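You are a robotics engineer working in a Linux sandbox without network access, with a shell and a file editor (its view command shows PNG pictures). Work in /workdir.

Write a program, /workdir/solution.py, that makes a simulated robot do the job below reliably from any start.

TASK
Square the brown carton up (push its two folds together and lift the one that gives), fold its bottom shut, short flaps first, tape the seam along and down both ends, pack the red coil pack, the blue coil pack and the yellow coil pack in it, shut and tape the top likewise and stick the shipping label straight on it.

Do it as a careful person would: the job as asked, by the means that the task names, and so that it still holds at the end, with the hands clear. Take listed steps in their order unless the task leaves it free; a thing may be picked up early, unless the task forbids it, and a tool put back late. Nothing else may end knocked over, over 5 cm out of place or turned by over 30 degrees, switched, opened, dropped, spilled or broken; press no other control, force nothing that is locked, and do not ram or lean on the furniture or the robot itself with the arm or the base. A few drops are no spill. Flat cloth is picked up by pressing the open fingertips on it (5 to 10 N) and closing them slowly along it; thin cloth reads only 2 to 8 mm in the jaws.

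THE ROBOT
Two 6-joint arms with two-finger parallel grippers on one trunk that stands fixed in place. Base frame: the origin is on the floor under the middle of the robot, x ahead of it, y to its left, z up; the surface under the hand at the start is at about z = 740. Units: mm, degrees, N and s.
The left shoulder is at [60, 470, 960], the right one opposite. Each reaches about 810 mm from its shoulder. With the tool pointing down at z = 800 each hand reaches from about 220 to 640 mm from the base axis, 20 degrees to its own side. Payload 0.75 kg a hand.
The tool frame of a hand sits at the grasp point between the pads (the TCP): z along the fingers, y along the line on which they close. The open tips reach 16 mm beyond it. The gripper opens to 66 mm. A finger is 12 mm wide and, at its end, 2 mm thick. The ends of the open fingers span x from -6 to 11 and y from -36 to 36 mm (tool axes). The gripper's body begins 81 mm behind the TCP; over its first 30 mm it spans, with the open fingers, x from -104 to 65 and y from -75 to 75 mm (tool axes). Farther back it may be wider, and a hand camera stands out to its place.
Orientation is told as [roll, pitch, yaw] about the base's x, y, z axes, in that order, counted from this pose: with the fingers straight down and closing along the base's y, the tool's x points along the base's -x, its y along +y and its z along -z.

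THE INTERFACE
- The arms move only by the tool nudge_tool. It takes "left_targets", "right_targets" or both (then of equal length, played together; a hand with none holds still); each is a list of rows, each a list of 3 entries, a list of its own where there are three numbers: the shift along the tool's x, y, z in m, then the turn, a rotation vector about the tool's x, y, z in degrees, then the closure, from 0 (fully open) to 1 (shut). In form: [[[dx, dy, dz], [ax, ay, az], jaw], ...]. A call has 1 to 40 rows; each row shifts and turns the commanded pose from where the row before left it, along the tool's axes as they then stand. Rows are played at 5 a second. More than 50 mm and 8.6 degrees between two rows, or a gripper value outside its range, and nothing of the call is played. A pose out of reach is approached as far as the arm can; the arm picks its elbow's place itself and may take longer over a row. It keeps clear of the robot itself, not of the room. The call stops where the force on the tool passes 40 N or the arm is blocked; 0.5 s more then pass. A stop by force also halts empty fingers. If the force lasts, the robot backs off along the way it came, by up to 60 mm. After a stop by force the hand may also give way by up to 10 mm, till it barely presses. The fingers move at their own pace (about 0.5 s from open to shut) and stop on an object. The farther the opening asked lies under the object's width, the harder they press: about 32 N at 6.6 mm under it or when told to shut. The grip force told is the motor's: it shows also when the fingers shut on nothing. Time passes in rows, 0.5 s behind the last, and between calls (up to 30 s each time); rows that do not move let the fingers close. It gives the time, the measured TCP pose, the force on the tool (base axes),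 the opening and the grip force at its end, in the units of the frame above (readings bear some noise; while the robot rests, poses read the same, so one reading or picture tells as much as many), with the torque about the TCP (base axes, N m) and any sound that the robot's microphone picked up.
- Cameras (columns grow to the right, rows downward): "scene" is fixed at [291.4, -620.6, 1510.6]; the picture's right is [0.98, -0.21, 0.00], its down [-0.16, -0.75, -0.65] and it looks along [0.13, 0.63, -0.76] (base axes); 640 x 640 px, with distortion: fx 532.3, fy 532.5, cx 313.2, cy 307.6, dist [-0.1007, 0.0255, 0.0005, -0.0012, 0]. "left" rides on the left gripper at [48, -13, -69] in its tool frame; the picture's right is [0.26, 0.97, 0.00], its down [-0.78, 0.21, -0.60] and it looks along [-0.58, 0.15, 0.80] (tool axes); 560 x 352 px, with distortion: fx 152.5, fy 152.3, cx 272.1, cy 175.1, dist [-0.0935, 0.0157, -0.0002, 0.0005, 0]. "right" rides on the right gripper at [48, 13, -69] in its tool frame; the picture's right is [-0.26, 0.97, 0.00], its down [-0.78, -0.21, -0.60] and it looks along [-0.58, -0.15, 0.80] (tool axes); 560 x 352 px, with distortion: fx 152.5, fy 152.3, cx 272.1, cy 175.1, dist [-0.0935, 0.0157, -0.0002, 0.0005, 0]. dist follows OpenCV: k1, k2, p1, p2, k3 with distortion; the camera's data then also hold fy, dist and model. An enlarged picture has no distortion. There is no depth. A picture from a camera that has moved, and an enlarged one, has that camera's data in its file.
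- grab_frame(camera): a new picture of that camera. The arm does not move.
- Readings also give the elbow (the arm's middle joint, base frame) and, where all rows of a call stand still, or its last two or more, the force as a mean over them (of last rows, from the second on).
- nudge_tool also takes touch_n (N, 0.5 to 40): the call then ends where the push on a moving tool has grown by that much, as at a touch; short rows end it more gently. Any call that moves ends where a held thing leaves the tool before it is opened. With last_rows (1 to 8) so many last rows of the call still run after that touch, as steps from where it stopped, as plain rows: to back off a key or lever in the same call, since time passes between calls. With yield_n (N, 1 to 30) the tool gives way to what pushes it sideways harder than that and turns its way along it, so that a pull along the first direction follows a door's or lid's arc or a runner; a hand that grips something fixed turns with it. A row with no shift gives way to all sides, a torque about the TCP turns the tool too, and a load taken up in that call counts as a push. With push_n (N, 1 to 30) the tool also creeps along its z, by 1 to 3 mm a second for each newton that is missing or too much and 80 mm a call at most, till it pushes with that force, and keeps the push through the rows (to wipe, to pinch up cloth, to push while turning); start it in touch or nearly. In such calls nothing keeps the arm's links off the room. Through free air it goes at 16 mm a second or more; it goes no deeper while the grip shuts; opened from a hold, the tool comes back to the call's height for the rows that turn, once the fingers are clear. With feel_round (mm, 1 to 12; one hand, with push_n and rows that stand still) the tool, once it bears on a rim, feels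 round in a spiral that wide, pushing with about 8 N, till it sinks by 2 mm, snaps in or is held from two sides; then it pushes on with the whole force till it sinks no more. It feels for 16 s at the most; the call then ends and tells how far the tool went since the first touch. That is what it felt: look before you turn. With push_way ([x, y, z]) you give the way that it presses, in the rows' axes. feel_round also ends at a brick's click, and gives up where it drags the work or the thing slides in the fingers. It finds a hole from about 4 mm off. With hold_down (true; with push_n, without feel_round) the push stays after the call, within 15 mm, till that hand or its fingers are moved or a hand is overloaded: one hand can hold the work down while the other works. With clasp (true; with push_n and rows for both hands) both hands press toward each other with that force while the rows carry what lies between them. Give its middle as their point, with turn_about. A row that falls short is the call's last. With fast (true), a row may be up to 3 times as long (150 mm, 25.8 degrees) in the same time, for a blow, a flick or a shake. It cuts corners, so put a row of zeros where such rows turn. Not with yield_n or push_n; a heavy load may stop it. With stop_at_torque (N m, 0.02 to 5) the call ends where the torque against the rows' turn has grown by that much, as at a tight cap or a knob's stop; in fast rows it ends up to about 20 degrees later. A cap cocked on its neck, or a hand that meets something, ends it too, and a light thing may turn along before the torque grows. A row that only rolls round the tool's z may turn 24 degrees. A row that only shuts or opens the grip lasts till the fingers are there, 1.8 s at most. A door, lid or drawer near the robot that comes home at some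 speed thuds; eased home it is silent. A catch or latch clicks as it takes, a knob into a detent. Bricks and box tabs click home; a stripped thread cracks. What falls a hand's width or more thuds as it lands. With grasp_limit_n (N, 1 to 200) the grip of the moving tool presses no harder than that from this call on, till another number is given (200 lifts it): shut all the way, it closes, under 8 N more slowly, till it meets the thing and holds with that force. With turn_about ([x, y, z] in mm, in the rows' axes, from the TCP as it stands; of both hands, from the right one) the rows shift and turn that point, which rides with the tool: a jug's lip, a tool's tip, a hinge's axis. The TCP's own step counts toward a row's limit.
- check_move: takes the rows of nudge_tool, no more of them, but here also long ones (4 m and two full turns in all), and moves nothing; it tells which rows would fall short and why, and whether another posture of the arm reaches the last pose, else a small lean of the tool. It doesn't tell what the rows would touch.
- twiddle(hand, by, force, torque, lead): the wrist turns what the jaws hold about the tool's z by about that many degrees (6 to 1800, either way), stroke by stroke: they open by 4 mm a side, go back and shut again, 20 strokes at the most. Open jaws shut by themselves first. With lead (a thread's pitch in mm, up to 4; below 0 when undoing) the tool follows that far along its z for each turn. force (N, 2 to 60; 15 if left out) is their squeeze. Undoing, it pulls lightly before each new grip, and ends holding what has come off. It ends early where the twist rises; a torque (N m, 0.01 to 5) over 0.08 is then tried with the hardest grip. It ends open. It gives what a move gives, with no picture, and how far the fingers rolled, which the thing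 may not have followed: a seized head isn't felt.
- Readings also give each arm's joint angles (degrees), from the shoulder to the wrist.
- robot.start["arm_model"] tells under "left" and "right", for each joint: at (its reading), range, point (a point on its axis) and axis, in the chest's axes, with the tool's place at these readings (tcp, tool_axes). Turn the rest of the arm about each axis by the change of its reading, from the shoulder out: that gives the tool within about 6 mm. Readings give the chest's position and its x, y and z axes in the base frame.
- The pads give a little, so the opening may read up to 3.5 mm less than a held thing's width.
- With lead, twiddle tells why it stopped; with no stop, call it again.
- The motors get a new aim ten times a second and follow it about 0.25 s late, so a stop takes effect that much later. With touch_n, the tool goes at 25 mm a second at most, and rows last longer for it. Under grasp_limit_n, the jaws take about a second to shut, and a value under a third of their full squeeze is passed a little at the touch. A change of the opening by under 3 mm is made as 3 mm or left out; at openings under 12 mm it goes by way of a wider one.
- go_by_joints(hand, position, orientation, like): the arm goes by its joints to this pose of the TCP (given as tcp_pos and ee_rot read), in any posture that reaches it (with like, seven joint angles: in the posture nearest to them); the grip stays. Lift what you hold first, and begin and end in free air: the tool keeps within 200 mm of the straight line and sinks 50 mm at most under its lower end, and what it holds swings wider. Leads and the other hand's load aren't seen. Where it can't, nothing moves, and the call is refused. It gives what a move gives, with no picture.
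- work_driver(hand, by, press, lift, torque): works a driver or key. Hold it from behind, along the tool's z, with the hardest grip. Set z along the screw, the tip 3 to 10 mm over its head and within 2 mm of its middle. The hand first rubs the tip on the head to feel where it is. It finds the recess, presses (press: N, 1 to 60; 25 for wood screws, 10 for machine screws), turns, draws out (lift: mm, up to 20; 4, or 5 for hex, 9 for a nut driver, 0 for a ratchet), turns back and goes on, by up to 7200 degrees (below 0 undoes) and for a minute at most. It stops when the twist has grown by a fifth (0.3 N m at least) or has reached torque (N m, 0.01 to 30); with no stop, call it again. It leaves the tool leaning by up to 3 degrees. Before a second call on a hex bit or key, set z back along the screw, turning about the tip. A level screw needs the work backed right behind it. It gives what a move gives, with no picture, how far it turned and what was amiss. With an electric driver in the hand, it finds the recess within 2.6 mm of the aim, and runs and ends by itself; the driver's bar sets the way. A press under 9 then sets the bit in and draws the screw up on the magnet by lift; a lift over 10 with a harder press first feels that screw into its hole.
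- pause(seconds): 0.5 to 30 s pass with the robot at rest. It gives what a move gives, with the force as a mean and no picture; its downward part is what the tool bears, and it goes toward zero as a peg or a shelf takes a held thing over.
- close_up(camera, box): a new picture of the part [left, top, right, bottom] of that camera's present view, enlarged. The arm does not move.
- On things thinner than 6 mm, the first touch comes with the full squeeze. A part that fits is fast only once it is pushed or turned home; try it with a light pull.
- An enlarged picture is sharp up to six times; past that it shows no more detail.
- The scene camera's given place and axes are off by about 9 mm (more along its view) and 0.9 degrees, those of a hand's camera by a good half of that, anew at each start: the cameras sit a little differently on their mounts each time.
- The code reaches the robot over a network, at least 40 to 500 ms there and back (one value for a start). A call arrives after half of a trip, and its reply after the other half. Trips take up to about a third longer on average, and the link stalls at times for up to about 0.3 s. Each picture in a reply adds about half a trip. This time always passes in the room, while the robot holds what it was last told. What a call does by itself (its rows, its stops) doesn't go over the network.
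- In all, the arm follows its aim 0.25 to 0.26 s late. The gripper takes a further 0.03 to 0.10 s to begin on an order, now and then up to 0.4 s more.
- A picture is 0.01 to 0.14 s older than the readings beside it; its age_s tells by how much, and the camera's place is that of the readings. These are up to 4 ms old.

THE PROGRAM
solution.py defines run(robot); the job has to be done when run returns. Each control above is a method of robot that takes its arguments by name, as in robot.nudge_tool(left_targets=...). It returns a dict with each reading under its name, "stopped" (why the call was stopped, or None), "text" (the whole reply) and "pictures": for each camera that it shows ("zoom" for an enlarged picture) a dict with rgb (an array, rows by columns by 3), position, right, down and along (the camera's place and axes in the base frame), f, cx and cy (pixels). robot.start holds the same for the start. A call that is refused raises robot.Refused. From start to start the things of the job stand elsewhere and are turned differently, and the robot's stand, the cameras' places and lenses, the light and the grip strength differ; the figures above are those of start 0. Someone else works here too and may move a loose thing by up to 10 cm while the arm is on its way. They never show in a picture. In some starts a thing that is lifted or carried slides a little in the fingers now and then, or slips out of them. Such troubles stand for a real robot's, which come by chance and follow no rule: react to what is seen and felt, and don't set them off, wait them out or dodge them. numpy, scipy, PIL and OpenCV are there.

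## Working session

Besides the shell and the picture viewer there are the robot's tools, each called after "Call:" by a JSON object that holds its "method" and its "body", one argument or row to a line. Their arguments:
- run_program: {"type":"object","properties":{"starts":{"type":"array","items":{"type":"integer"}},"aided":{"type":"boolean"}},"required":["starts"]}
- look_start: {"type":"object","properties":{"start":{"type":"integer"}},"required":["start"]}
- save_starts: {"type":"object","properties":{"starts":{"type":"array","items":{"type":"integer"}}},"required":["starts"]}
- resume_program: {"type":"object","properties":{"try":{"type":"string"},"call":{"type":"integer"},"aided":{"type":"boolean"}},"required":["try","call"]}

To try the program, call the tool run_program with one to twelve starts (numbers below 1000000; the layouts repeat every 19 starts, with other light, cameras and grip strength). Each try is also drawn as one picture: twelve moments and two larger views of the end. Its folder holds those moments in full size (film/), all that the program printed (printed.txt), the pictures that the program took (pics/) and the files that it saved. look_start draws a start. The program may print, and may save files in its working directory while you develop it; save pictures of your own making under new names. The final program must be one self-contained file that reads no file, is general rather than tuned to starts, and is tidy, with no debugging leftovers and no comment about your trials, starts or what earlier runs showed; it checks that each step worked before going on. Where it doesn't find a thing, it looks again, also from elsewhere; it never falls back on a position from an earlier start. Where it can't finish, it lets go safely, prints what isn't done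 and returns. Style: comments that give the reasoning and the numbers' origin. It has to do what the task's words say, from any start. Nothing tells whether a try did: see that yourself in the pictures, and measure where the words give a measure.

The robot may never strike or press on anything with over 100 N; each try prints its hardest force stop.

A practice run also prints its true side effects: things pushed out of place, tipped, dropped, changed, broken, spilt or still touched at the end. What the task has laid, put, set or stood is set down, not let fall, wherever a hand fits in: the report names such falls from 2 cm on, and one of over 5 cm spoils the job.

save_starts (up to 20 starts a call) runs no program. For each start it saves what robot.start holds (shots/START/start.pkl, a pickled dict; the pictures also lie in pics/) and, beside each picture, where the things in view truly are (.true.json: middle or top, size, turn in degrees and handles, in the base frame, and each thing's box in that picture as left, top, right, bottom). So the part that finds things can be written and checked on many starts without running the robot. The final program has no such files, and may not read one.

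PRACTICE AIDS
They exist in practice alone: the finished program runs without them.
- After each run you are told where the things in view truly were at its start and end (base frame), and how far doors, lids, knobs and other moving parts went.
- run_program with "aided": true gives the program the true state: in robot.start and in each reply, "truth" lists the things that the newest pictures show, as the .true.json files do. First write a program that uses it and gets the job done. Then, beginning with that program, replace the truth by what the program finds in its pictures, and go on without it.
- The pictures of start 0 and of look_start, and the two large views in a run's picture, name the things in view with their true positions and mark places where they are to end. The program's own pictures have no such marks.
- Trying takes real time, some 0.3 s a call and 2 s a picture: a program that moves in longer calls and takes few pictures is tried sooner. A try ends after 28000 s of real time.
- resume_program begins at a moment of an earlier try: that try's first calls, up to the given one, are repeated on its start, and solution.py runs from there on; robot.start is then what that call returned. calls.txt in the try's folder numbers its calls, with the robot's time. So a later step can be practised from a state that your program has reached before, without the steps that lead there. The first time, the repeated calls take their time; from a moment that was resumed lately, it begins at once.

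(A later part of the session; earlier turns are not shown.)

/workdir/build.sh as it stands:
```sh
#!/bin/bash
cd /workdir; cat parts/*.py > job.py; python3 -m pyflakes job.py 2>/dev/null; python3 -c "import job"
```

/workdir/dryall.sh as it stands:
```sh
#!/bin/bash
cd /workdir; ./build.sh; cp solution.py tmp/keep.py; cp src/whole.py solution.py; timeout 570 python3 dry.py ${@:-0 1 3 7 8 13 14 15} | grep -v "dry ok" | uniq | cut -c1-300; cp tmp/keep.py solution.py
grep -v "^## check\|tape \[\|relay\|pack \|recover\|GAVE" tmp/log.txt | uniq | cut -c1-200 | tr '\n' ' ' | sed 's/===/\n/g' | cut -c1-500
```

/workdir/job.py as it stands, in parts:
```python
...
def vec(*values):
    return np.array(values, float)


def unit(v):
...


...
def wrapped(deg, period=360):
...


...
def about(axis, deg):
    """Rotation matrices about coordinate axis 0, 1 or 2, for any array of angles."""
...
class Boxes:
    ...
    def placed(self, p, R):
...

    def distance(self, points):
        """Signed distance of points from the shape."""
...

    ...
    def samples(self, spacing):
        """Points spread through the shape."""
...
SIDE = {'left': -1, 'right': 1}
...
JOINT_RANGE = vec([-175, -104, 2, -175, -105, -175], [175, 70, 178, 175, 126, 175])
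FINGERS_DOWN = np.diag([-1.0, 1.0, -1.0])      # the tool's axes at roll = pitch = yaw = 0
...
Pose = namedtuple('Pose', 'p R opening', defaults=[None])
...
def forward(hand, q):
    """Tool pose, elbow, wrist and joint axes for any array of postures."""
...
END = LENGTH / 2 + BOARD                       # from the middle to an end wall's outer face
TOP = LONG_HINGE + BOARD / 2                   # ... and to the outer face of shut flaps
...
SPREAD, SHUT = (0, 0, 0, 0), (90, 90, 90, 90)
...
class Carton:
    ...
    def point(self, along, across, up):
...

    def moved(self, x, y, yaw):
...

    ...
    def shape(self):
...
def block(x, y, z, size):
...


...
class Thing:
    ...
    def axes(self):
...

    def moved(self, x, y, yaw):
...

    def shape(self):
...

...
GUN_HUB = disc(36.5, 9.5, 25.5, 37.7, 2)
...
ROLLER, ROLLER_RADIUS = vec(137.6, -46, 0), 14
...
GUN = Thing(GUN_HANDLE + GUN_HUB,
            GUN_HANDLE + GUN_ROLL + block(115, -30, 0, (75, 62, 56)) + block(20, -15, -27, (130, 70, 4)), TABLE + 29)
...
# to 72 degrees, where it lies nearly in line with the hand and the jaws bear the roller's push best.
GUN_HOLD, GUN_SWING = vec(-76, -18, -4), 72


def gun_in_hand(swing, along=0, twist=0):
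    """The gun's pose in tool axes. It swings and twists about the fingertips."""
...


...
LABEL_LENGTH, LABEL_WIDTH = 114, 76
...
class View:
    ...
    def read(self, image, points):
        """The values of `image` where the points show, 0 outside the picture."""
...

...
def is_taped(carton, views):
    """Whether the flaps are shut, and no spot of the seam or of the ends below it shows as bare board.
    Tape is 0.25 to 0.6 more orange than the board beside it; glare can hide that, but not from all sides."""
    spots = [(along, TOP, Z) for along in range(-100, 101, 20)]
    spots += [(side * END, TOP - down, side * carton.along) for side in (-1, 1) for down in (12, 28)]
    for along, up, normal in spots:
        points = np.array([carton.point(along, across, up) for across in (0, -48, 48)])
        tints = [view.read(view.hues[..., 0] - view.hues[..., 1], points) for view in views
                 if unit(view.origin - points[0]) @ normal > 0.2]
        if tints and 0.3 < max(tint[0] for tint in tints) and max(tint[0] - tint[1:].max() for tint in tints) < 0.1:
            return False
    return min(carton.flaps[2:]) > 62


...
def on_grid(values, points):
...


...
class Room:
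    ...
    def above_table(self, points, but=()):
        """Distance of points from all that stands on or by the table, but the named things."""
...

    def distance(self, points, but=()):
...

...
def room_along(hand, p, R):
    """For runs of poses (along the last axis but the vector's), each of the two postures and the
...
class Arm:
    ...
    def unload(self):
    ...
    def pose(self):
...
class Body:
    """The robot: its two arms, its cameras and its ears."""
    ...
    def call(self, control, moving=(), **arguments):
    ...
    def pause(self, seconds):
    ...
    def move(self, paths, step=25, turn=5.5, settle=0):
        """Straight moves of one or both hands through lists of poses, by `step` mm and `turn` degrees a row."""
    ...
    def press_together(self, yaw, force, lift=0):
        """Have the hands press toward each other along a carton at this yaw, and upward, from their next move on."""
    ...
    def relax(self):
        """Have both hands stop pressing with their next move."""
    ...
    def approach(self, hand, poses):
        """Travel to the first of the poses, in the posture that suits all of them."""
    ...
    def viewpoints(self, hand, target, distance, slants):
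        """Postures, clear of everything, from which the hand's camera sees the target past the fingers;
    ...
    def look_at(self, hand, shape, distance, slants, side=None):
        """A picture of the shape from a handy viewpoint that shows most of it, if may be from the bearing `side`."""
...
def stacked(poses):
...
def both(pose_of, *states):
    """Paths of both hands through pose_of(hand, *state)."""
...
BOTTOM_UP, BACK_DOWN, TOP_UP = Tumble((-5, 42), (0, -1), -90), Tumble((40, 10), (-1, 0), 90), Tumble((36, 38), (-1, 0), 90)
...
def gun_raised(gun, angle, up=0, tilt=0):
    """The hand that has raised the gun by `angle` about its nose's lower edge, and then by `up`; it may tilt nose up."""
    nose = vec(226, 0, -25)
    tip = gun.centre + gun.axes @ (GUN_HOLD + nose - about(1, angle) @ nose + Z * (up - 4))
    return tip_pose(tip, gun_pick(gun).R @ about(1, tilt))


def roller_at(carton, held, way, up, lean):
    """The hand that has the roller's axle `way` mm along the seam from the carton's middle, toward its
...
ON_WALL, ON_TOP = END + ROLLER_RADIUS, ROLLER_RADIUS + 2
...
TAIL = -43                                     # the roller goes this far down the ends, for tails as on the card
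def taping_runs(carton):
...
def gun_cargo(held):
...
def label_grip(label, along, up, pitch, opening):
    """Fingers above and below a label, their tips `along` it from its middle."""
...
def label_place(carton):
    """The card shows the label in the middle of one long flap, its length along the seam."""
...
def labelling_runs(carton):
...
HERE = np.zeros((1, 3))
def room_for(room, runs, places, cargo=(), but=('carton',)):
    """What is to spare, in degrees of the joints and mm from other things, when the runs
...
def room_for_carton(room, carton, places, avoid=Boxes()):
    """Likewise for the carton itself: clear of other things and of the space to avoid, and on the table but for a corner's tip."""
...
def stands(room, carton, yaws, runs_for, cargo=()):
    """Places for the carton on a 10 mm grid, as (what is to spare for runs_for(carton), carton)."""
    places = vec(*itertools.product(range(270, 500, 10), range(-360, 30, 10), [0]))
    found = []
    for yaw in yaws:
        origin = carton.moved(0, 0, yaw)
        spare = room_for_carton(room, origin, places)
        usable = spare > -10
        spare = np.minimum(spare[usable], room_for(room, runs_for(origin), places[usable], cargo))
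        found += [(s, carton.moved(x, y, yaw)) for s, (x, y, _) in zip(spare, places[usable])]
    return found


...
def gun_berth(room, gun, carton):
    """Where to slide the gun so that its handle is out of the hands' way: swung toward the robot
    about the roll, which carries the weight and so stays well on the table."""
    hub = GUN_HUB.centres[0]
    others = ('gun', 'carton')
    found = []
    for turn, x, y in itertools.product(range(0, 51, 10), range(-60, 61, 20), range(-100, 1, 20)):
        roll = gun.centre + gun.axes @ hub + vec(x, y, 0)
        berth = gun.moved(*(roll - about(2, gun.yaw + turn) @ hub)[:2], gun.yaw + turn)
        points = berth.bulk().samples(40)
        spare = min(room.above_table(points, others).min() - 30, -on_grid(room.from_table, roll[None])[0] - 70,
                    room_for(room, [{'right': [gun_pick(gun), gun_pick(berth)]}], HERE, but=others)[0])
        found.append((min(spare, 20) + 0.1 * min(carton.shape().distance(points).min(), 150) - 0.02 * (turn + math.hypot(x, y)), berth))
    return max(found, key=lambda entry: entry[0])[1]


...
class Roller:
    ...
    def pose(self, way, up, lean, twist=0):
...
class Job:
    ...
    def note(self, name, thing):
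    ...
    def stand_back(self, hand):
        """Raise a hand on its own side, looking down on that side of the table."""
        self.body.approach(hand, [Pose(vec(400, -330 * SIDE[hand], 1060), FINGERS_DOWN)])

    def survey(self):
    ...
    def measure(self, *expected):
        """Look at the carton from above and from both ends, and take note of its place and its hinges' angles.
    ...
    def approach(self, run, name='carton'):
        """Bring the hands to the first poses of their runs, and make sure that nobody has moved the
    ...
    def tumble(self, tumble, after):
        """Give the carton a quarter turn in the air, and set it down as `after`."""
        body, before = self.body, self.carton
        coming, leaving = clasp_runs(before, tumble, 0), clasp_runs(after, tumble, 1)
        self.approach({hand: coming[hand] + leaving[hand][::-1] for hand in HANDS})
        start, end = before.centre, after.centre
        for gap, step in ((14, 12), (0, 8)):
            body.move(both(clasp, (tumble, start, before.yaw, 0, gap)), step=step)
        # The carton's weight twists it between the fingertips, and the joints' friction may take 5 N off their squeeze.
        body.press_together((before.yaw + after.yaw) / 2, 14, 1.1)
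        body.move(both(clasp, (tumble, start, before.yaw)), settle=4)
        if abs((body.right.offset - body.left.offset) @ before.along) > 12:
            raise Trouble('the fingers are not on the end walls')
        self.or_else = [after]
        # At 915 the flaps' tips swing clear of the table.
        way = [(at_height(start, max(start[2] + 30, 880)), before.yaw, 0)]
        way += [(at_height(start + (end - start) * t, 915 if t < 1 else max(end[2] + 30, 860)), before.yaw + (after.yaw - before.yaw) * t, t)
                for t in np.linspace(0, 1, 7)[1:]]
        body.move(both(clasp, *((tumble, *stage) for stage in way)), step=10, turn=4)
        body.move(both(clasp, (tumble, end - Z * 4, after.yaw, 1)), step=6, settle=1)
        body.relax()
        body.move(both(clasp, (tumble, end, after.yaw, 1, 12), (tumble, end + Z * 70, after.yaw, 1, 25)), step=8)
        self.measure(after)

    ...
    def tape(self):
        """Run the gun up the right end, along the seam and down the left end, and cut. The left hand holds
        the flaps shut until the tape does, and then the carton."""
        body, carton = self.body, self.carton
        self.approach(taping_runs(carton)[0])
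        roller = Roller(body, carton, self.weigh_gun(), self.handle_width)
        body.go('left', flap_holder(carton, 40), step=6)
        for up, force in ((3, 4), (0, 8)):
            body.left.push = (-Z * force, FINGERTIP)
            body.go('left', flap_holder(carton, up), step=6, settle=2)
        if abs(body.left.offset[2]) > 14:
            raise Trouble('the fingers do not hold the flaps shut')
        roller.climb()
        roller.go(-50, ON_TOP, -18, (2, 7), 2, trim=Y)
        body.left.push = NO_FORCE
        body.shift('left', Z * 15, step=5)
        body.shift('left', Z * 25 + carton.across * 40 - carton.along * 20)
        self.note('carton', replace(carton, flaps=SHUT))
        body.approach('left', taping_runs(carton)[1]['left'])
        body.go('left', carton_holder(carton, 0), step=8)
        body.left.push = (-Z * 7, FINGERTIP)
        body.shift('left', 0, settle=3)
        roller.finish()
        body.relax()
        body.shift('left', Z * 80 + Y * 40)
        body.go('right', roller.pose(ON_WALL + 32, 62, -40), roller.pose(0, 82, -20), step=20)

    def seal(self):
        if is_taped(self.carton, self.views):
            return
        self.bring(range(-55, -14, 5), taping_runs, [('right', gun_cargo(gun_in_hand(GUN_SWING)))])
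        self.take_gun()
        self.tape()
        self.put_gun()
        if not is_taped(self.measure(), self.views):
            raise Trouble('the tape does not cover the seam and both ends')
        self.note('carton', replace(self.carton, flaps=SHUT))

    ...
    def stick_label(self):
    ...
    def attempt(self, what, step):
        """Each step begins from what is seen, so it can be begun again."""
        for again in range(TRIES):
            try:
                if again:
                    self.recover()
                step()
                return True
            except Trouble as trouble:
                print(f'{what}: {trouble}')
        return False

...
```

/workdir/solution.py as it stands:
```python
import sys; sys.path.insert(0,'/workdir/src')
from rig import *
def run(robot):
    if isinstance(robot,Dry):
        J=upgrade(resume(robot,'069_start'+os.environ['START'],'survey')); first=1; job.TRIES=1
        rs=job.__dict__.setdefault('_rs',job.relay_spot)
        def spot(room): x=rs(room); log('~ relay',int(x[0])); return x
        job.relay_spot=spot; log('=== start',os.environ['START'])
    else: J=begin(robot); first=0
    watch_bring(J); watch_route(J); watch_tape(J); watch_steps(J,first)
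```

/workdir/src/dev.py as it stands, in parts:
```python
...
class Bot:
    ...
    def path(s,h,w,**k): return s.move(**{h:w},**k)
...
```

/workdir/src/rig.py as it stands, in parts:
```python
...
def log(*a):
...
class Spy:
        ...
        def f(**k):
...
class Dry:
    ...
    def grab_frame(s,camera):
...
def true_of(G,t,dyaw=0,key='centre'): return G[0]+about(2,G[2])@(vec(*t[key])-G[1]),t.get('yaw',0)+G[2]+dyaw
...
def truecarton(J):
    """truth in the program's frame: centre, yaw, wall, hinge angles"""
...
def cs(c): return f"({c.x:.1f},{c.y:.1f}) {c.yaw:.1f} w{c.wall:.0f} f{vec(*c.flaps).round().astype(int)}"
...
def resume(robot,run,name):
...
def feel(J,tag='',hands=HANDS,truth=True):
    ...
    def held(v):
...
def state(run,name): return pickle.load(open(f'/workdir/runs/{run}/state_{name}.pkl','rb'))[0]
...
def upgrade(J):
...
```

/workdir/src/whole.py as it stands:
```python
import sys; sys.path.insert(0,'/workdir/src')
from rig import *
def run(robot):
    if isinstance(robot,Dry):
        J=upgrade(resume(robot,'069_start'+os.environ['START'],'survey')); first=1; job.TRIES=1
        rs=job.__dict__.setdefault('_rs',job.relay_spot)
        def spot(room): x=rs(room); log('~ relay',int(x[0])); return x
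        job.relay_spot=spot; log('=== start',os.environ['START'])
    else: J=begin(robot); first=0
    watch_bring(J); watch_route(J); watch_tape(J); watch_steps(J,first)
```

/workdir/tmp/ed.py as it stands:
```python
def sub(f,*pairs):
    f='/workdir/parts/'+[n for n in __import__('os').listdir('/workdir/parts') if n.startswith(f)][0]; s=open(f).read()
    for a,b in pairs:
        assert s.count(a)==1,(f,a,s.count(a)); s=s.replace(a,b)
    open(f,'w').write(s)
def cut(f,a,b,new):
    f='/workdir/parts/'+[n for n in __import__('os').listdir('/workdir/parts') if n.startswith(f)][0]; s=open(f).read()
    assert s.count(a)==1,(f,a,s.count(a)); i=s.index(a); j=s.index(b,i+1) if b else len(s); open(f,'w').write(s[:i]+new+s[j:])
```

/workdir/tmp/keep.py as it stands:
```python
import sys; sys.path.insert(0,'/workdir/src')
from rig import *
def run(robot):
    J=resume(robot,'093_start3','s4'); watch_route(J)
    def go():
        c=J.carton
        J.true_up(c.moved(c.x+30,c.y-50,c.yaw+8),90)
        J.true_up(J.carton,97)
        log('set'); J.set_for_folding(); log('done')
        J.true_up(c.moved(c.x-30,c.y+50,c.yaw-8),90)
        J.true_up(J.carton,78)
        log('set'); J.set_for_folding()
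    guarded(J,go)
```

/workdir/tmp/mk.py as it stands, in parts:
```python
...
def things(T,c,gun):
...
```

```bash
cd /workdir; cat > tmp/vp.py <<'P'
import sys; sys.path.insert(0,'/workdir/src')
from rig import *
for d in sorted(glob.glob('/workdir/runs/099*')):
  for s in ('s7','s15'):
    try: J=state(d[14:],s)
    except Exception as e: continue
    c=J.carton; b=J.body; P=c.point(END,0,TOP-20); o=[]
    for dist in (200,260,320):
        q,br=b.viewpoints('right',P,dist,(35,45,55,65))
        t=forward('right',q); cam=t.p+t.R@b.mounts['right'].p; cs_=unit(cam-P)@c.along
        o.append(f'{dist}: n{(cs_>0.5).sum()} max{cs_.max():.2f}')
    print(d[14:],s,cs(c),*o)
P
python3 tmp/vp.py
```

```text
099_start0 s7 (367.1,-197.9) -34.9 w90 f[90 90 90 90] 200: n68 max0.82 260: n44 max0.82 320: n20 max0.74
099_start0 s15 (379.8,-226.4) -45.7 w90 f[90 90 90 90] 200: n66 max0.82 260: n57 max0.79 320: n47 max0.79
099_start102 s7 (394.4,-196.5) -39.6 w91 f[90 90 90 90] 200: n77 max0.85 260: n48 max0.85 320: n22 max0.69
099_start102 s15 (408.2,-170.5) -35.2 w91 f[90 90 90 90] 200: n79 max0.82 260: n50 max0.74 320: n30 max0.64
099_start3 s7 (372.3,-193.6) -34.5 w89 f[90 90 90 90] 200: n67 max0.82 260: n44 max0.82 320: n19 max0.64
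099_start3 s15 (391.8,-177.6) -40.5 w91 f[90 90 90 90] 200: n89 max0.85 260: n61 max0.85 320: n42 max0.77
099_start310 s7 (403.8,-201.4) -40.3 w91 f[90 90 90 90] 200: n77 max0.85 260: n46 max0.85 320: n19 max0.70
099_start310 s15 (427.4,-186.6) -40.2 w90 f[90 90 90 90] 200: n81 max0.85 260: n49 max0.77 320: n28 max0.70
```

```bash
cd /workdir
python3 - <<'P'
import sys; sys.path.insert(0,'tmp')
from ed import *
sub('70',
("""    about the roll, which carries the weight and so stays well on the table.\"\"\"
    hub = GUN_HUB.centres[0]
""","""    about the roll. That carries the weight, and the gun is raised about its nose, so both stay well on the table.\"\"\"
    hub = GUN_HUB.centres[0]
    feet, margins = vec(hub, ROLLER + X * ROLLER_RADIUS, GUN_HOLD + GUN_NOSE), vec(70, 20, 20)
"""),
("""        spare = min(room.above_table(points, others).min() - 30, -on_grid(room.from_table, roll[None])[0] - 70,
""","""        inside = -on_grid(room.from_table, berth.centre + feet @ berth.axes.T)
        spare = min(room.above_table(points, others).min() - 30, *inside - margins,
"""),
("""    nose = vec(226, 0, -25)
    tip = gun.centre + gun.axes @ (GUN_HOLD + nose - about(1, angle) @ nose + Z * (up - 4))
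""","""    tip = gun.centre + gun.axes @ (GUN_HOLD + GUN_NOSE - about(1, angle) @ GUN_NOSE + Z * (up - 4))
"""))
sub('30',("""GUN_HOLD, GUN_SWING = vec(-76, -18, -4), 72
""","""GUN_HOLD, GUN_SWING = vec(-76, -18, -4), 72
GUN_NOSE = vec(226, 0, -25)                    # the nose's lower edge, from the hold
"""))
sub('40',("""    \"\"\"Whether the flaps are shut, and no spot of the seam or of the ends below it shows as bare board.
    Tape is 0.25 to 0.6 more orange than the board beside it; glare can hide that, but not from all sides.\"\"\"
""","""    \"\"\"Whether no spot of the seam or of the ends below it shows as bare board. Tape is 0.25 to 0.6 more
    orange than the board beside it; glare or a glancing view can hide that, but not from all sides.\"\"\"
"""),("@ normal > 0.2]","@ normal > 0.4]"),("    return min(carton.flaps[2:]) > 62\n","    return True\n"))
sub('80',
("""        self.body.approach(hand, [Pose(vec(400, -330 * SIDE[hand], 1060), FINGERS_DOWN)])
""","""        over_table = Pose(vec(400, -330 * SIDE[hand], 1060), FINGERS_DOWN)
        self.body.approach(hand, [gun_raised(self.things['gun'], 55, 120) if self.body.arms[hand].holds == 'gun' else over_table])
"""),
("""    def seal(self):
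        if is_taped(self.carton, self.views):
            return
""","""    def looks_sealed(self):
        \"\"\"Untaped flaps spring up to 45 degrees. The right end is turned away, and needs a look from close by.\"\"\"
        carton = self.carton
        if min(carton.flaps[2:]) < 62:
            return False
        tail = block(*carton.point(END, 0, TOP - 20), (10, 10, 10))
        return is_taped(carton, [*self.views, self.body.look_at('right', tail, 220, (50, 60), carton.yaw)])

    def seal(self):
        if self.looks_sealed():
            return self.note('carton', replace(self.carton, flaps=SHUT))
"""),
("""        if not is_taped(self.measure(), self.views):
""","""        self.measure()
        if not self.looks_sealed():
"""),
("""        body.press_together((before.yaw + after.yaw) / 2, 14, 1.1)
""","""        body.press_together((before.yaw + after.yaw) / 2, 14 if tumble is BOTTOM_UP else 12, 1.1)
"""),
("""        body.move(both(clasp, (tumble, end - Z * 4, after.yaw, 1)), step=6, settle=1)
        body.relax()
""","""        body.move(both(clasp, (tumble, end + Z * 10, after.yaw, 1)), step=6)
        # The table's push would add to the squeeze, and with a stretched arm's friction trip the 40 N stop.
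        body.press_together(after.yaw, 7)
        body.move(both(clasp, (tumble, end - Z * 2, after.yaw, 1)), step=3, settle=1)
        body.relax()
"""))
P
./build.sh; cat dry.py; grep -n "is_taped" src/*.py
```

```text
import sys,os,pickle,runpy,time; sys.path.insert(0,'/workdir/src'); os.chdir('/workdir/tmp')
if os.path.exists('log.txt'): os.remove('log.txt')
import rig
import job,re
# in a dry run the checks on what was felt are switched off
src=open('/workdir/job.py').read(); i=src.index('class Job:')
exec(compile(src[:i].count('\n')*'\n'+re.sub(r"raise Trouble\(f?['\"][^\n]*(fingers|tape|hand|label|not s|does not l|moved)[^\n]*\)\n",'pass\n',src[i:]),'/workdir/job.py','exec'),job.__dict__); rig.Job=job.Job
for s in sys.argv[1:] or ['5']:
    os.environ['START']=s
    R=rig.Dry(pickle.load(open(f'/workdir/shots/{s}/start.pkl','rb'))); t=time.time()
    try: runpy.run_path('/workdir/solution.py')['run'](R); print(s,'dry ok, rows',R.rows,'cpu',round(time.time()-t,1))
    except Exception as e:
        import traceback; print(s,[l.strip()[15:] for l in traceback.format_exc().split('\n') if 'workdir' in l][1:],repr(e))
src/rig.py:174:        job.find_held_gun=lambda v: (72,0); job.is_taped=lambda c,v: c.flaps==SHUT
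```

```bash
cd /workdir; python3 - <<'P'
s=open('dry.py').read()
s=s.replace("open(f'/workdir/shots/{s}/start.pkl','rb')","open(f'/workdir/shots/{int(s)%19}/start.pkl','rb')")
open('dry.py','w').write(s)
s=open('src/whole.py').read()
s=s.replace("""J=upgrade(resume(robot,'069_start'+os.environ['START'],'survey')); first=1""","""f=sorted(glob.glob(f"/workdir/runs/*_start{os.environ['START']}/state_s1.pkl"))
        J=resume(robot,f[-1].split('/')[3],'s1') if f else resume(robot,'069_start'+os.environ['START'],'survey'); first=1""")
open('src/whole.py','w').write(s)
s=open('src/rig.py').read()
s=s.replace("job.is_taped=lambda c,v: c.flaps==SHUT","job.is_taped=lambda c,v: True")
open('src/rig.py','w').write(s)
P
ls shots | tr '\n' ' '; time ./dryall.sh 213 0 102 427
```

```text
0 1 10 11 12 13 14 15 16 17 18 19 2 24 25 27 3 33 38 4 43 44 5 52 6 7 71 8 9 tape the bottom: the right arm cannot follow its path

 start 213 ~ tapi 329,-233,-45 2 [253] TROUBLE tape the bottom: the right arm cannot follow its path ['seal2075', 'tape2060', 'go1020', 'move1014'] 
 start 0 ~ tapi 362,-184,-35 11 ~ <lam 345,-163,-85 22 ~ fold  13 ~ tapi 376,-226,-45 8 ~ labe 343,-71,-80 12 
 start 102 ~ tapi 369,-191,-35 9 ~ <lam 375,-187,-80 19 ~ fold 436,-101,-90 16 ~ fold  16 ~ tapi 403,-168,-35 15 ~ labe 394,-149,-50 19 
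 start 427 ~ tapi 362,-184,-35 11 ~ <lam 345,-163,-85 22 ~ fold  13 ~ tapi 400,-140,-35 6 ~ labe 425,-67,-90 22 
real	1m40.307s
user	1m40.027s
sys	0m0.764s
```

```bash
cd /workdir; cat tmp/p2.py | head -30; cat > tmp/t4.py <<'P'
import sys; sys.path.insert(0,'/workdir/src')
from rig import *
J=state('099_start213','s6'); room=J.room
for k,t in J.things.items(): print(k,round(t.x),round(t.y),round(t.yaw))
cargo=[('right', gun_cargo(gun_in_hand(GUN_SWING)))]
c=J.carton
S=stands(room,c,range(-60,-9,5),taping_runs,cargo)
for yaw in range(-60,-9,5):
    b=max([s for s in S if s[1].yaw==yaw],key=lambda s:s[0],default=None)
    if b: print(yaw,round(b[0]),b[1].x,b[1].y,'carton',room_for_carton(room,b[1],HERE).round(),'runs',[room_for(room,[{h:p}],HERE,cargo).round()[0] for r in taping_runs(b[1]) for h,p in r.items()])
c=c.moved(329,-233,-45); held=gun_in_hand(72)
ps=[roller_at(c,held,*r) for r in ((ON_WALL+37,TAIL+10,-40),(ON_WALL+32,62,-40),(80,72,-30),(0,82,-20))]
q,r=room_along('right',*stacked(ps)); print(q.round(),r, JOINT_RANGE)
P
python3 tmp/t4.py
```

```text
import sys; sys.path.insert(0,'/workdir/src')
from rig import *
RO=pickle.load(open('/workdir/tmp/rooms.pkl','rb')); O=np.zeros((1,3))
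def why(r,run):
    o=[]
    for h,poses in run.items():
        q,rm=room_along(h,*stacked(poses)); k=rm.argmax(); q=q[k]
        J=np.c_[np.minimum(q-JOINT_RANGE[0],JOINT_RANGE[1]-q),q[:,2]-41.25,abs(q[:,4])-5]; i,j=np.unravel_index(J.argmin(),J.shape)
        B=hand_balls(h,66); pts=np.array([p.p+B[:,:3]@p.R.T for p in poses])
        d={n:s.distance(pts)-B[:,3] for n,s in {**r.things,'fixed':r.fixed}.items() if n!='carton'}; n=min(d,key=lambda n:d[n].min()); a,b=np.unravel_index(d[n].argmin(),d[n].shape)
        o.append('%s j%d@%d %3d (%3d) %6s p%d b%2d %3d'%(h[0],j,i,J.min(),rm.max(),n,a,b,d[n].min()))
    return ' | '.join(o)
if __name__=='__main__':
  for s,(r,d) in RO.items():
    c=d['carton']; ly=replace(c,wall=90).moved(*(c.centre-75*c.along)[:2],c.yaw)
    sq={'left':[fold_stop(c,12,60),fold_stop(c),fold_stop(c,lean=30)],'right':[fold_lifter(c,2,12,60)]+[fold_lifter(c,a) for a in range(2,137,19)]}
    print('%2d'%s,'%4d'%c.yaw,why(r,sq),' || ',why(r,clasp_runs(ly,BOTTOM_UP,0)))
carton 317 -92 -88
gun 328 -609 -70
label 535 -285 0
red 311 321 2
blue 317 232 0
yellow 321 146 4
tray 313 236 3
-60 -30 310.0 -360.0 carton [-7.] runs [np.float64(-30.0), np.float64(2.0), np.float64(-30.0)]
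-55 -21 320.0 -260.0 carton [0.] runs [np.float64(-3.0), np.float64(-21.0), np.float64(-18.0)]
-50 -2 330.0 -250.0 carton [8.] runs [np.float64(-2.0), np.float64(-2.0), np.float64(1.0)]
-45 4 340.0 -230.0 carton [9.] runs [np.float64(4.0), np.float64(4.0), np.float64(16.0)]
-40 7 340.0 -210.0 carton [8.] runs [np.float64(10.0), np.float64(7.0), np.float64(22.0)]
-35 11 360.0 -180.0 carton [12.] runs [np.float64(17.0), np.float64(11.0), np.float64(22.0)]
-30 10 350.0 -180.0 carton [19.] runs [np.float64(12.0), np.float64(10.0), np.float64(16.0)]
-25 6 340.0 -170.0 carton [9.] runs [np.float64(11.0), np.float64(6.0), np.float64(9.0)]
-20 0 330.0 -170.0 carton [-0.] runs [np.float64(2.0), np.float64(3.0), np.float64(2.0)]
-15 -14 320.0 -130.0 carton [-8.] runs [np.float64(15.0), np.float64(-14.0), np.float64(-4.0)]
-10 -22 320.0 -160.0 carton [-6.] runs [np.float64(-22.0), np.float64(-16.0), np.float64(3.0)]
[[[  97.   27.   58.  -41.  111.   36.]
  [  97.   37.   23.  -52.  128.   14.]
  [  84.    9.   57.  -38.  112.   19.]
  [  62.   -3.   65.  -24.  104.    5.]]

 [[  97.   27.   58.  139. -111. -144.]
  [  97.   37.   23.  128. -128. -166.]
  [  84.    9.   57.  142. -112. -161.]
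  [  62.   -3.   65.  156. -104. -175.]]] [-18.4 -23.4] [[-175. -104.    2. -175. -105. -175.]
 [ 175.   70.  178.  175.  126.  175.]]
```

```bash
cd /workdir; cat > tmp/t5.py <<'P'
import sys; sys.path.insert(0,'/workdir/src')
from rig import *
J=state('099_start213','s6'); c0=replace(J.carton,flaps=SHUT); held=gun_in_hand(72)
P=GUN.body.placed(held.p,held.R).samples(8)
for end in ((ON_WALL+32,62,-40),(ON_WALL+32,62,-25),(ON_WALL+30,50,-15),(ON_WALL+20,55,-20)):
  o=[]
  for st in ((329,-233,-45),(360,-180,-35),(400,-140,-35),(427,-187,-40)):
    c=c0.moved(*st); a=vec(ON_WALL+37,TAIL+10,-40); way=[a+(vec(*end)-a)*t for t in np.linspace(0,1,7)]+[vec(*end)+(vec(0,82,-20)-end)*t for t in (.2,.4,.7,1)]
    ps=[roller_at(c,held,*r) for r in way]; q,r=room_along('right',*stacked(ps)); o.append(int(r.max()))
  print(end,o,[int(c.shape().distance(p.p+P@p.R.T).min()) for p in ps])
P
python3 tmp/t5.py
```

```text
(160.0, 62, -40) [-18, -10, -30, -30] [10, 12, 22, 34, 46, 57, 69, 54, 54, 61, 67]
(160.0, 62, -25) [1, 0, -30, -26] [10, 10, 19, 29, 41, 53, 66, 56, 55, 61, 67]
(158.0, 50, -15) [15, 10, -15, -4] [10, 8, 13, 20, 29, 39, 49, 48, 48, 58, 67]
(148.0, 55, -20) [12, 8, -25, -7] [10, 8, 13, 22, 31, 42, 53, 48, 51, 59, 67]
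```

```bash
cd /workdir; python3 - <<'P'
import sys; sys.path.insert(0,'tmp')
from ed import *
sub('80',("""        body.go('right', roller.pose(ON_WALL + 32, 62, -40), roller.pose(0, 82, -20), step=20)
""","""        body.go('right', roller.pose(ON_WALL + 37, -5, -35), roller.pose(ON_WALL + 30, 50, -15), roller.pose(0, 82, -20), step=20)
"""))
sub('70',("""    \"\"\"Places for the carton on a 10 mm grid, as (what is to spare for runs_for(carton), carton).\"\"\"
""","""    \"\"\"Places for the carton on a 10 mm grid, as (what is to spare for runs_for(carton), carton).
    A standing carton is later turned on the spot, and then has to clear the robot's platform.\"\"\"
"""),
("""        spare = room_for_carton(room, origin, places)
        usable = spare > -10
""","""        spare = room_for_carton(room, origin, places)
        if not carton.lying:
            spare = np.minimum(spare, PLATFORM.distance(places + Z * TABLE) - math.hypot(END, WIDTH / 2 + BOARD))
        usable = spare > -10
"""))
P
time ./dryall.sh 213 8 13 15 14
```

```text
 start 213 ~ tapi 356,-181,-35 11 ~ <lam 336,-120,-85 16 ~ fold  14 ~ tapi 389,-105,-30 2 ~ labe 406,-75,-90 22 
 start 8 ~ tapi 372,-204,-40 8 ~ <lam 372,-128,-80 22 ~ fold 430,-101,-90 18 ~ fold  18 ~ tapi 407,-172,-40 6 ~ labe 394,-103,-80 22 
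 start 13 ~ tapi 362,-184,-35 11 ~ <lam 345,-163,-85 22 ~ fold  13 ~ tapi 392,-144,-35 4 ~ labe 374,-119,-50 18 
 start 15 ~ tapi 362,-184,-35 11 ~ <lam 345,-163,-85 22 ~ fold  13 ~ tapi 376,-226,-45 9 ~ labe 353,-98,-80 21 
 start 14 ~ tapi 398,-196,-40 4 ~ <lam 404,-193,-80 16 ~ fold 403,-161,-90 11 ~ fold  11 ~ tapi 426,-190,-40 14 ~ labe  15 
real	2m27.988s
user	2m27.696s
sys	0m0.817s
```

```bash
cd /workdir; cat >> src/rig.py <<'E'
class Slow(Exception): pass
def timed(J,limit=60,rows=40):
    """log real time of calls; abort when the simulation crawls"""
    job.ROWS=rows; call=job.__dict__.setdefault('_call',job.Body.call)
    def wrap(b,control,moving=(),**k):
        t=time.time(); t0=b.robot.__dict__.get('tl')
        try: call(b,control,moving,**k)
        finally:
            dt=time.time()-t; t1=b.robot.last.get('time'); b.robot.tl=t1
            if t0 and t1: J.times=getattr(J,'times',[])+[f'{[x.lineno for x in traceback.extract_stack() if x.filename.endswith("job.py") and x.lineno>1700][-1:]}'[1:-1]+f':{dt/(t1-t0):.1f}']
            if dt>limit: log('SLOW',dt); raise Slow()
    job.Body.call=wrap
def label_truth(J,tag=''):
    s=J.body.robot; s.grab_frame(camera='scene'); t=s.T.get('shipping label'); c=J.carton
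    if 'shipping label' in s.seen: p,a=true_of(J.G,t); d=p-c.point(0,0,TOP); log(tag,'label',vec(d@c.along,d@c.across,d[2]).round(1),round(wrapped(a-c.yaw,90),1),t.get('size'),truecarton(J))
E
cat > solution.py <<'E'
import sys; sys.path.insert(0,'/workdir/src')
from rig import *
def run(robot):
    J=resume(robot,'099_start3','s17'); timed(J,25,4)
    try:
        J.stick_label(); label_truth(J)
        J.body.pause(1)
    except Slow: pass
    log(' '.join(J.times))
E
grep -n "def lay_label" -A11 job.py | cut -c1-100
```

```text
2185:    def lay_label(self, place):
2186-        """The label hangs from the fingers. Its far end is touched down first, and the rest la
2187-        body = self.body
2188-        body.go('right', label_grip(place, -3, 100, 40, 0), step=10, settle=2)
2189-        at = partial(label_grip, place.moved(*(place.centre - body.right.offset)[:2], place.yaw
2190-        body.go('right', *(at(LABEL_LENGTH / 2 - math.sqrt(98 ** 2 - up ** 2), up, opening=0) f
2191-        body.right.unload()
2192-        body.go('right', at(-41, 6, opening=8), settle=3)
2193-        body.go('right', at(-90, 7, opening=8), step=3)
2194-        body.go('right', at(-100, 50, opening=8))
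2195-
2196-    def stick_label(self):
```

Call:
{"method": "resume_program", "body": {
  "try": "099_start3",
  "call": 703,
  "aided": true
}}

```text
start 3: the program ran to its end; ended at 1612 s after 28 calls; force stops 0; side effects: none; picture: runs/100_start3/film.png
truly, at the start (base frame, mm): red coil pack middle [395.0, 283.0, 766.0], turned -102.0 degrees; brown carton inside top [404.0, -73.0, 818.0], turned -113.0 degrees; blue coil pack middle [375.0, 197.0, 766.0], turned -104.0 degrees; yellow coil pack middle [354.0, 112.0, 766.0], turned -101.0 degrees; shipping label middle [590.0, -368.0, 815.0], turned -100.0 degrees; grey pack tray middle [375.0, 197.0, 747.0], turned -103.0 degrees; brown carton back bottom flap middle [305.0, -194.0, 751.0], turned to 0.0 degrees (shut 90.0, open 0.0); brown carton right bottom flap middle [295.0, -228.0, 744.0], turned to -0.0 degrees (shut 90.0, open 0.0); brown carton back wall middle [387.0, -229.0, 751.0], turned to 178.0 degrees (shut 90.0, open 0.0); brown carton left bottom flap middle [381.0, -25.0, 748.0], turned to 0.0 degrees (shut 90.0, open 0.0); brown carton right wall middle [374.0, -261.0, 744.0], turned to 2.0 degrees (shut 90.0, open 0.0); brown carton front bottom flap middle [363.0, -56.0, 742.0], turned to 0.0 degrees (shut 90.0, open 0.0); brown carton back top flap middle [469.0, -263.0, 751.0], turned to 0.0 degrees (shut 90.0, open 0.0); brown carton left wall middle [459.0, -58.0, 748.0], turned to 2.0 degrees (shut 90.0, open 0.0); brown carton right top flap middle [452.0, -294.0, 744.0], turned to -0.0 degrees (shut 90.0, open 0.0); brown carton front top flap middle [527.0, -125.0, 742.0], turned to 0.0 degrees (shut 90.0, open 0.0)
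truly, at the end (base frame, mm): brown carton middle [479.0, -136.0, 792.0], turned -81.0 degrees; red coil pack middle [409.0, -147.0, 765.0], turned -80.0 degrees; brown carton inside top [404.0, -147.0, 748.0], turned -81.0 degrees; blue coil pack middle [424.0, -212.0, 769.0], turned -83.0 degrees; yellow coil pack middle [405.0, -72.0, 769.0], turned -82.0 degrees; shipping label middle [372.0, -154.0, 845.0], turned 7.0 degrees; brown carton right top flap middle [414.0, -220.0, 839.0], turned to 89.9 degrees (shut 90.0, open 0.0); brown carton back top flap middle [365.0, -153.0, 843.0], turned to 90.0 degrees (shut 90.0, open 0.0); brown carton right wall middle [420.0, -258.0, 792.0], turned to 89.7 degrees (shut 90.0, open 0.0); brown carton front top flap middle [442.0, -141.0, 843.0], turned to 90.2 degrees (shut 90.0, open 0.0); brown carton back wall middle [328.0, -159.0, 792.0], turned to 90.3 degrees (shut 90.0, open 0.0); brown carton right bottom flap middle [414.0, -220.0, 745.0], turned to 89.7 degrees (shut 90.0, open 0.0); brown carton back bottom flap middle [365.0, -153.0, 742.0], turned to 90.0 degrees (shut 90.0, open 0.0); brown carton left top flap middle [393.0, -74.0, 839.0], turned to 89.9 degrees (shut 90.0, open 0.0); brown carton front bottom flap middle [442.0, -141.0, 742.0], turned to 90.0 degrees (shut 90.0, open 0.0); brown carton left bottom flap middle [393.0, -74.0, 745.0], turned to 89.7 degrees (shut 90.0, open 0.0)
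truly, parts that move: brown carton back bottom flap turns from 90 (shut) to 0 (open) degrees: 0 at the start, 0 to 90.3 on the way, 90 at the end; brown carton right bottom flap turns from 90 (shut) to 0 (open) degrees: -0 at the start, -0 to 125.8 on the way, 89.7 at the end; brown carton back wall turns from 90 (shut) to 0 (open) degrees: 178 at the start, 45 to 178 on the way, 90.3 at the end; brown carton left bottom flap turns from 90 (shut) to 0 (open) degrees: 0 at the start, 0 to 126.7 on the way, 89.7 at the end; brown carton right wall turns from 90 (shut) to 0 (open) degrees: 2 at the start, 2 to 135 on the way, 89.7 at the end; brown carton front bottom flap turns from 90 (shut) to 0 (open) degrees: 0 at the start, -1.5 to 90.4 on the way, 90 at the end; brown carton back top flap turns from 90 (shut) to 0 (open) degrees: 0 at the start, -1.9 to 90.3 on the way, 90 at the end; brown carton left wall turns from 90 (shut) to 0 (open) degrees: 2 at the start, 2 to 135 on the way, 89.7 at the end
```

```bash
cd /workdir; cat runs/100*/log.txt
```

```text
SLOW 56.290372133255005
1738:0.6 1738:0.6 1738:0.6 1738:0.7 1738:0.5 1738:0.5 1738:0.6 1738:0.6 1738:0.6 1738:0.5 1738:0.6 1738:0.5 2188:0.4 2188:0.5 2190:0.5 2190:0.5 2190:0.7 2190:0.8 2190:0.8 2190:1.0 2190:0.9 2190:0.9 2192:0.8 2193:11.3 2193:40.2
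```

```bash
cd /workdir; cat > solution.py <<'E'
import sys; sys.path.insert(0,'/workdir/src')
from rig import *
def run(robot):
    J=resume(robot,'099_start3','s17'); timed(J,12,4)
    lp=job.label_place
    def place(c):
        t=lp(c); return t.moved(*(t.centre-c.across*7)[:2],t.yaw)
    job.label_place=place
    try:
        J.stick_label(); label_truth(J)
        J.body.pause(1)
    except Slow: pass
    log(' '.join(J.times[12:]))
E
```

```text
(no output)
```

Call:
{"method": "resume_program", "body": {
  "try": "099_start3",
  "call": 703,
  "aided": true
}}

```text
start 3: the program ran to its end; ended at 1610 s after 27 calls; force stops 0; side effects: order label is still touched; picture: runs/101_start3/film.png
truly, at the start (base frame, mm): red coil pack middle [395.0, 283.0, 766.0], turned -102.0 degrees; brown carton inside top [404.0, -73.0, 818.0], turned -113.0 degrees; blue coil pack middle [375.0, 197.0, 766.0], turned -104.0 degrees; yellow coil pack middle [354.0, 112.0, 766.0], turned -101.0 degrees; shipping label middle [590.0, -368.0, 815.0], turned -100.0 degrees; grey pack tray middle [375.0, 197.0, 747.0], turned -103.0 degrees; brown carton back bottom flap middle [305.0, -194.0, 751.0], turned to 0.0 degrees (shut 90.0, open 0.0); brown carton right bottom flap middle [295.0, -228.0, 744.0], turned to -0.0 degrees (shut 90.0, open 0.0); brown carton back wall middle [387.0, -229.0, 751.0], turned to 178.0 degrees (shut 90.0, open 0.0); brown carton left bottom flap middle [381.0, -25.0, 748.0], turned to 0.0 degrees (shut 90.0, open 0.0); brown carton right wall middle [374.0, -261.0, 744.0], turned to 2.0 degrees (shut 90.0, open 0.0); brown carton front bottom flap middle [363.0, -56.0, 742.0], turned to 0.0 degrees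 (shut 90.0, open 0.0); brown carton back top flap middle [469.0, -263.0, 751.0], turned to 0.0 degrees (shut 90.0, open 0.0); brown carton left wall middle [459.0, -58.0, 748.0], turned to 2.0 degrees (shut 90.0, open 0.0); brown carton right top flap middle [452.0, -294.0, 744.0], turned to -0.0 degrees (shut 90.0, open 0.0); brown carton front top flap middle [527.0, -125.0, 742.0], turned to 0.0 degrees (shut 90.0, open 0.0)
truly, at the end (base frame, mm): brown carton middle [479.0, -136.0, 792.0], turned -81.0 degrees; shipping label middle [364.0, -153.0, 849.0], turned 7.0 degrees; brown carton right top flap middle [414.0, -220.0, 839.0], turned to 89.9 degrees (shut 90.0, open 0.0); brown carton back top flap middle [365.0, -153.0, 843.0], turned to 90.0 degrees (shut 90.0, open 0.0); brown carton right wall middle [420.0, -258.0, 792.0], turned to 89.7 degrees (shut 90.0, open 0.0); brown carton back wall middle [328.0, -159.0, 792.0], turned to 90.3 degrees (shut 90.0, open 0.0); brown carton front top flap middle [442.0, -141.0, 843.0], turned to 90.2 degrees (shut 90.0, open 0.0); brown carton right bottom flap middle [414.0, -220.0, 745.0], turned to 89.7 degrees (shut 90.0, open 0.0); brown carton left top flap middle [393.0, -74.0, 839.0], turned to 89.9 degrees (shut 90.0, open 0.0); brown carton left wall middle [387.0, -37.0, 792.0], turned to 89.7 degrees (shut 90.0, open 0.0); label feeder middle [616.0, -372.0, 777.0], turned -100.0 degrees; grey pack tray middle [375.0, 197.0, 747.0], turned -103.0 degrees; red tape gun middle [371.0, -537.0, 769.0], turned -107.0 degrees; blue work shirt middle [626.0, 288.0, 784.0], its own corners (two of the hem, then the upper outer ends) [[533.0, 280.0, 743.0], [636.0, 305.0, 742.0], [545.0, 164.0, 752.0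], [558.0, 347.0, 741.0]], the middle of its top edge [734.0, 256.0, 745.0], 12% lying open
truly, parts that move: brown carton back bottom flap turns from 90 (shut) to 0 (open) degrees: 0 at the start, 0 to 0 on the way, 0 at the end; brown carton right bottom flap turns from 90 (shut) to 0 (open) degrees: -0 at the start, -0 to 89.7 on the way, 89.7 at the end; brown carton back wall turns from 90 (shut) to 0 (open) degrees: 178 at the start, 90.3 to 178 on the way, 90.3 at the end; brown carton left bottom flap turns from 90 (shut) to 0 (open) degrees: 0 at the start, 0 to 0 on the way, 0 at the end; brown carton right wall turns from 90 (shut) to 0 (open) degrees: 2 at the start, 2 to 89.7 on the way, 89.7 at the end; brown carton front bottom flap turns from 90 (shut) to 0 (open) degrees: 0 at the start, 0 to 0 on the way, 0 at the end; brown carton back top flap turns from 90 (shut) to 0 (open) degrees: 0 at the start, 0 to 90.1 on the way, 90 at the end; brown carton left wall turns from 90 (shut) to 0 (open) degrees: 2 at the start, 2 to 89.7 on the way, 89.7 at the end
```

```bash
cd /workdir; cat runs/101*/log.txt
```

```text
SLOW 18.77855134010315
2188:0.4 2188:0.6 2190:0.6 2190:0.5 2190:0.8 2190:1.1 2190:1.1 2190:1.0 2190:1.0 2190:1.0 2192:0.7 2193:12.5
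```

```bash
cd /workdir; cat > solution.py <<'E'
import sys; sys.path.insert(0,'/workdir/src')
from rig import *
def run(robot):
    J=resume(robot,'099_start3','s17'); timed(J,8,4); body=J.body
    try:
        J.approach(labelling_runs(J.carton)[0]); place=label_place(J.carton)
        body.go('right', label_grip(place, -3, 100, 40, 0), step=10, settle=2)
        at = partial(label_grip, place.moved(*(place.centre - body.right.offset)[:2], place.yaw), pitch=40)
        body.go('right', *(at(LABEL_LENGTH / 2 - math.sqrt(98 ** 2 - up ** 2), up, opening=0) for up in (75, 55, 30, 4)), step=4, settle=1)
        def show(tag):
            label_truth(J,tag); feel(J,str(J.times[-1:]),['right'],False); log(J.body.robot.T['shipping label'])
        show('down'); body.right.unload()
        body.go('right', at(-41, 6, opening=8), settle=3); show('open')
        body.pause(2); show('pause')
        body.robot.close_up(camera='right',box=[180,80,380,280])
        for a in range(-44,-70,-3):
            body.go('right', at(a, 6, opening=8)); feel(J,str(J.times[-1:]),['right'],False)
    except Slow: pass
    body.robot.close_up(camera='right',box=[180,80,380,280])
    log(' '.join(J.times[12:]))
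E
```

```text
(no output)
```

Call:
{"method": "resume_program", "body": {
  "try": "099_start3",
  "call": 703,
  "aided": true
}}

```text
start 3: the program ran to its end; ended at 1622 s after 41 calls; force stops 0; side effects: none; picture: runs/102_start3/film.png
truly, at the start (base frame, mm): red coil pack middle [395.0, 283.0, 766.0], turned -102.0 degrees; brown carton inside top [404.0, -73.0, 818.0], turned -113.0 degrees; blue coil pack middle [375.0, 197.0, 766.0], turned -104.0 degrees; yellow coil pack middle [354.0, 112.0, 766.0], turned -101.0 degrees; shipping label middle [590.0, -368.0, 815.0], turned -100.0 degrees; grey pack tray middle [375.0, 197.0, 747.0], turned -103.0 degrees; brown carton back bottom flap middle [305.0, -194.0, 751.0], turned to 0.0 degrees (shut 90.0, open 0.0); brown carton right bottom flap middle [295.0, -228.0, 744.0], turned to -0.0 degrees (shut 90.0, open 0.0); brown carton back wall middle [387.0, -229.0, 751.0], turned to 178.0 degrees (shut 90.0, open 0.0); brown carton left bottom flap middle [381.0, -25.0, 748.0], turned to 0.0 degrees (shut 90.0, open 0.0); brown carton right wall middle [374.0, -261.0, 744.0], turned to 2.0 degrees (shut 90.0, open 0.0); brown carton front bottom flap middle [363.0, -56.0, 742.0], turned to 0.0 degrees (shut 90.0, open 0.0); brown carton back top flap middle [469.0, -263.0, 751.0], turned to 0.0 degrees (shut 90.0, open 0.0); brown carton left wall middle [459.0, -58.0, 748.0], turned to 2.0 degrees (shut 90.0, open 0.0); brown carton right top flap middle [452.0, -294.0, 744.0], turned to -0.0 degrees (shut 90.0, open 0.0); brown carton front top flap middle [527.0, -125.0, 742.0], turned to 0.0 degrees (shut 90.0, open 0.0)
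truly, at the end (base frame, mm): brown carton middle [479.0, -136.0, 792.0], turned -81.0 degrees; shipping label middle [372.0, -154.0, 845.0], turned 7.0 degrees; brown carton right top flap middle [414.0, -220.0, 839.0], turned to 89.9 degrees (shut 90.0, open 0.0); brown carton back top flap middle [365.0, -153.0, 843.0], turned to 90.0 degrees (shut 90.0, open 0.0); brown carton right wall middle [420.0, -258.0, 792.0], turned to 89.7 degrees (shut 90.0, open 0.0); brown carton front top flap middle [442.0, -141.0, 843.0], turned to 90.2 degrees (shut 90.0, open 0.0); brown carton back wall middle [328.0, -159.0, 792.0], turned to 90.3 degrees (shut 90.0, open 0.0); brown carton right bottom flap middle [414.0, -220.0, 745.0], turned to 89.7 degrees (shut 90.0, open 0.0); brown carton left top flap middle [393.0, -74.0, 839.0], turned to 89.9 degrees (shut 90.0, open 0.0); brown carton left wall middle [387.0, -37.0, 792.0], turned to 89.7 degrees (shut 90.0, open 0.0); label feeder middle [616.0, -372.0, 777.0], turned -100.0 degrees; red tape gun middle [371.0, -537.0, 769.0], turned -107.0 degrees; grey pack tray middle [375.0, 197.0, 747.0], turned -103.0 degrees; blue work shirt middle [626.0, 288.0, 784.0], its own corners (two of the hem, then the upper outer ends) [[533.0, 280.0, 743.0], [636.0, 305.0, 742.0], [545.0, 164.0, 752.0], [558.0, 347.0, 741.0]], the middle of its top edge [734.0, 256.0, 745.0], 12% lying open
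truly, parts that move: brown carton back bottom flap turns from 90 (shut) to 0 (open) degrees: 0 at the start, 0 to 0 on the way, 0 at the end; brown carton right bottom flap turns from 90 (shut) to 0 (open) degrees: -0 at the start, -0 to 89.7 on the way, 89.7 at the end; brown carton back wall turns from 90 (shut) to 0 (open) degrees: 178 at the start, 90.3 to 178 on the way, 90.3 at the end; brown carton left bottom flap turns from 90 (shut) to 0 (open) degrees: 0 at the start, 0 to 0 on the way, 0 at the end; brown carton right wall turns from 90 (shut) to 0 (open) degrees: 2 at the start, 2 to 89.7 on the way, 89.7 at the end; brown carton front bottom flap turns from 90 (shut) to 0 (open) degrees: 0 at the start, 0 to 0 on the way, 0 at the end; brown carton back top flap turns from 90 (shut) to 0 (open) degrees: 0 at the start, 0 to 90.1 on the way, 90 at the end; brown carton left wall turns from 90 (shut) to 0 (open) degrees: 2 at the start, 2 to 89.7 on the way, 89.7 at the end
```

```bash
cd /workdir; cut -c1-300 runs/102*/log.txt; ls runs/102*/pics
```

```text
down label [ -1.2 -30.7  12. ] -1.4 [76.0, 114.0, 0.0] true [ 404.5 -144.1  792. ] -81.2 rt90 bt90 Ft90 lt90 lw90
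[729] [':0.9'] r F[0 0 0] off[-1  0 10] w0.3 
{'name': 'shipping label', 'centre': [372.0, -150.0, 857.0], 'size': [76.0, 114.0, 0.0], 'yaw': 7.0, 'tilt': 0, 'foot_top_z': [845.0, 869.0]}
open label [  0.8 -31.    7. ] -1.4 [76.0, 114.0, 0.0] true [ 404.5 -144.1  792. ] -81.2 rt90 bt90 Ft90 lt90 lw90
[731] [':0.9'] r F[0 0 0] off[-2 -1  4] w8.2 
{'name': 'shipping label', 'centre': [372.0, -152.0, 852.0], 'size': [76.0, 114.0, 0.0], 'yaw': 7.0, 'tilt': 0, 'foot_top_z': [845.0, 860.0]}
pause label [  0.8 -31.    7. ] -1.4 [76.0, 114.0, 0.0] true [ 404.5 -144.1  792. ] -81.2 rt90 bt90 Ft90 lt90 lw90
[733] [':0.7'] r F[0 0 0] off[-2 -2  4] w8.2 
{'name': 'shipping label', 'centre': [372.0, -152.0, 852.0], 'size': [76.0, 114.0, 0.0], 'yaw': 7.0, 'tilt': 0, 'foot_top_z': [845.0, 860.0]}
[735] [':0.5'] r F[ 3  3 -5] off[-3  0  3] w8.2 
[736] [':0.7'] r F[ 5  4 -6] off[-3  0  3] w8.2 
[737] [':0.7'] r F[ 8  3 -6] off[-2 -1  4] w8.2 
[738] [':0.7'] r F[ 8  5 -7] off[-2  0  4] w8.2 
[739] [':0.8'] r F[11  5 -8] off[-2  0  3] w8.2 
[740] [':0.9'] r F[11  4 -7] off[-2  0  3] w8.2 
[741] [':0.5'] r F[10  5 -7] off[-1 -1  3] w8.2 
[742] [':0.4'] r F[10  5 -7] off[-2  0  3] w8.2 
[743] [':0.4'] r F[ 9  4 -7] off[-2  0  3] w8.2 
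:0.5 :0.6 :0.5 :0.7 :0.9 :1.1 :0.9 :1.1 :0.9 :0.9 :0.9 :0.7 :0.5 :0.7 :0.7 :0.7 :0.8 :0.9 :0.5 :0.4 :0.4
767_right.json
767_right.png
781_right.json
781_right.png
782_scene.json
782_scene.png
793_scene.json
793_scene.png
795_scene.json
795_scene.png
797_scene.json
797_scene.png
798_zoom.json
798_zoom.png
808_zoom.json
808_zoom.png
```

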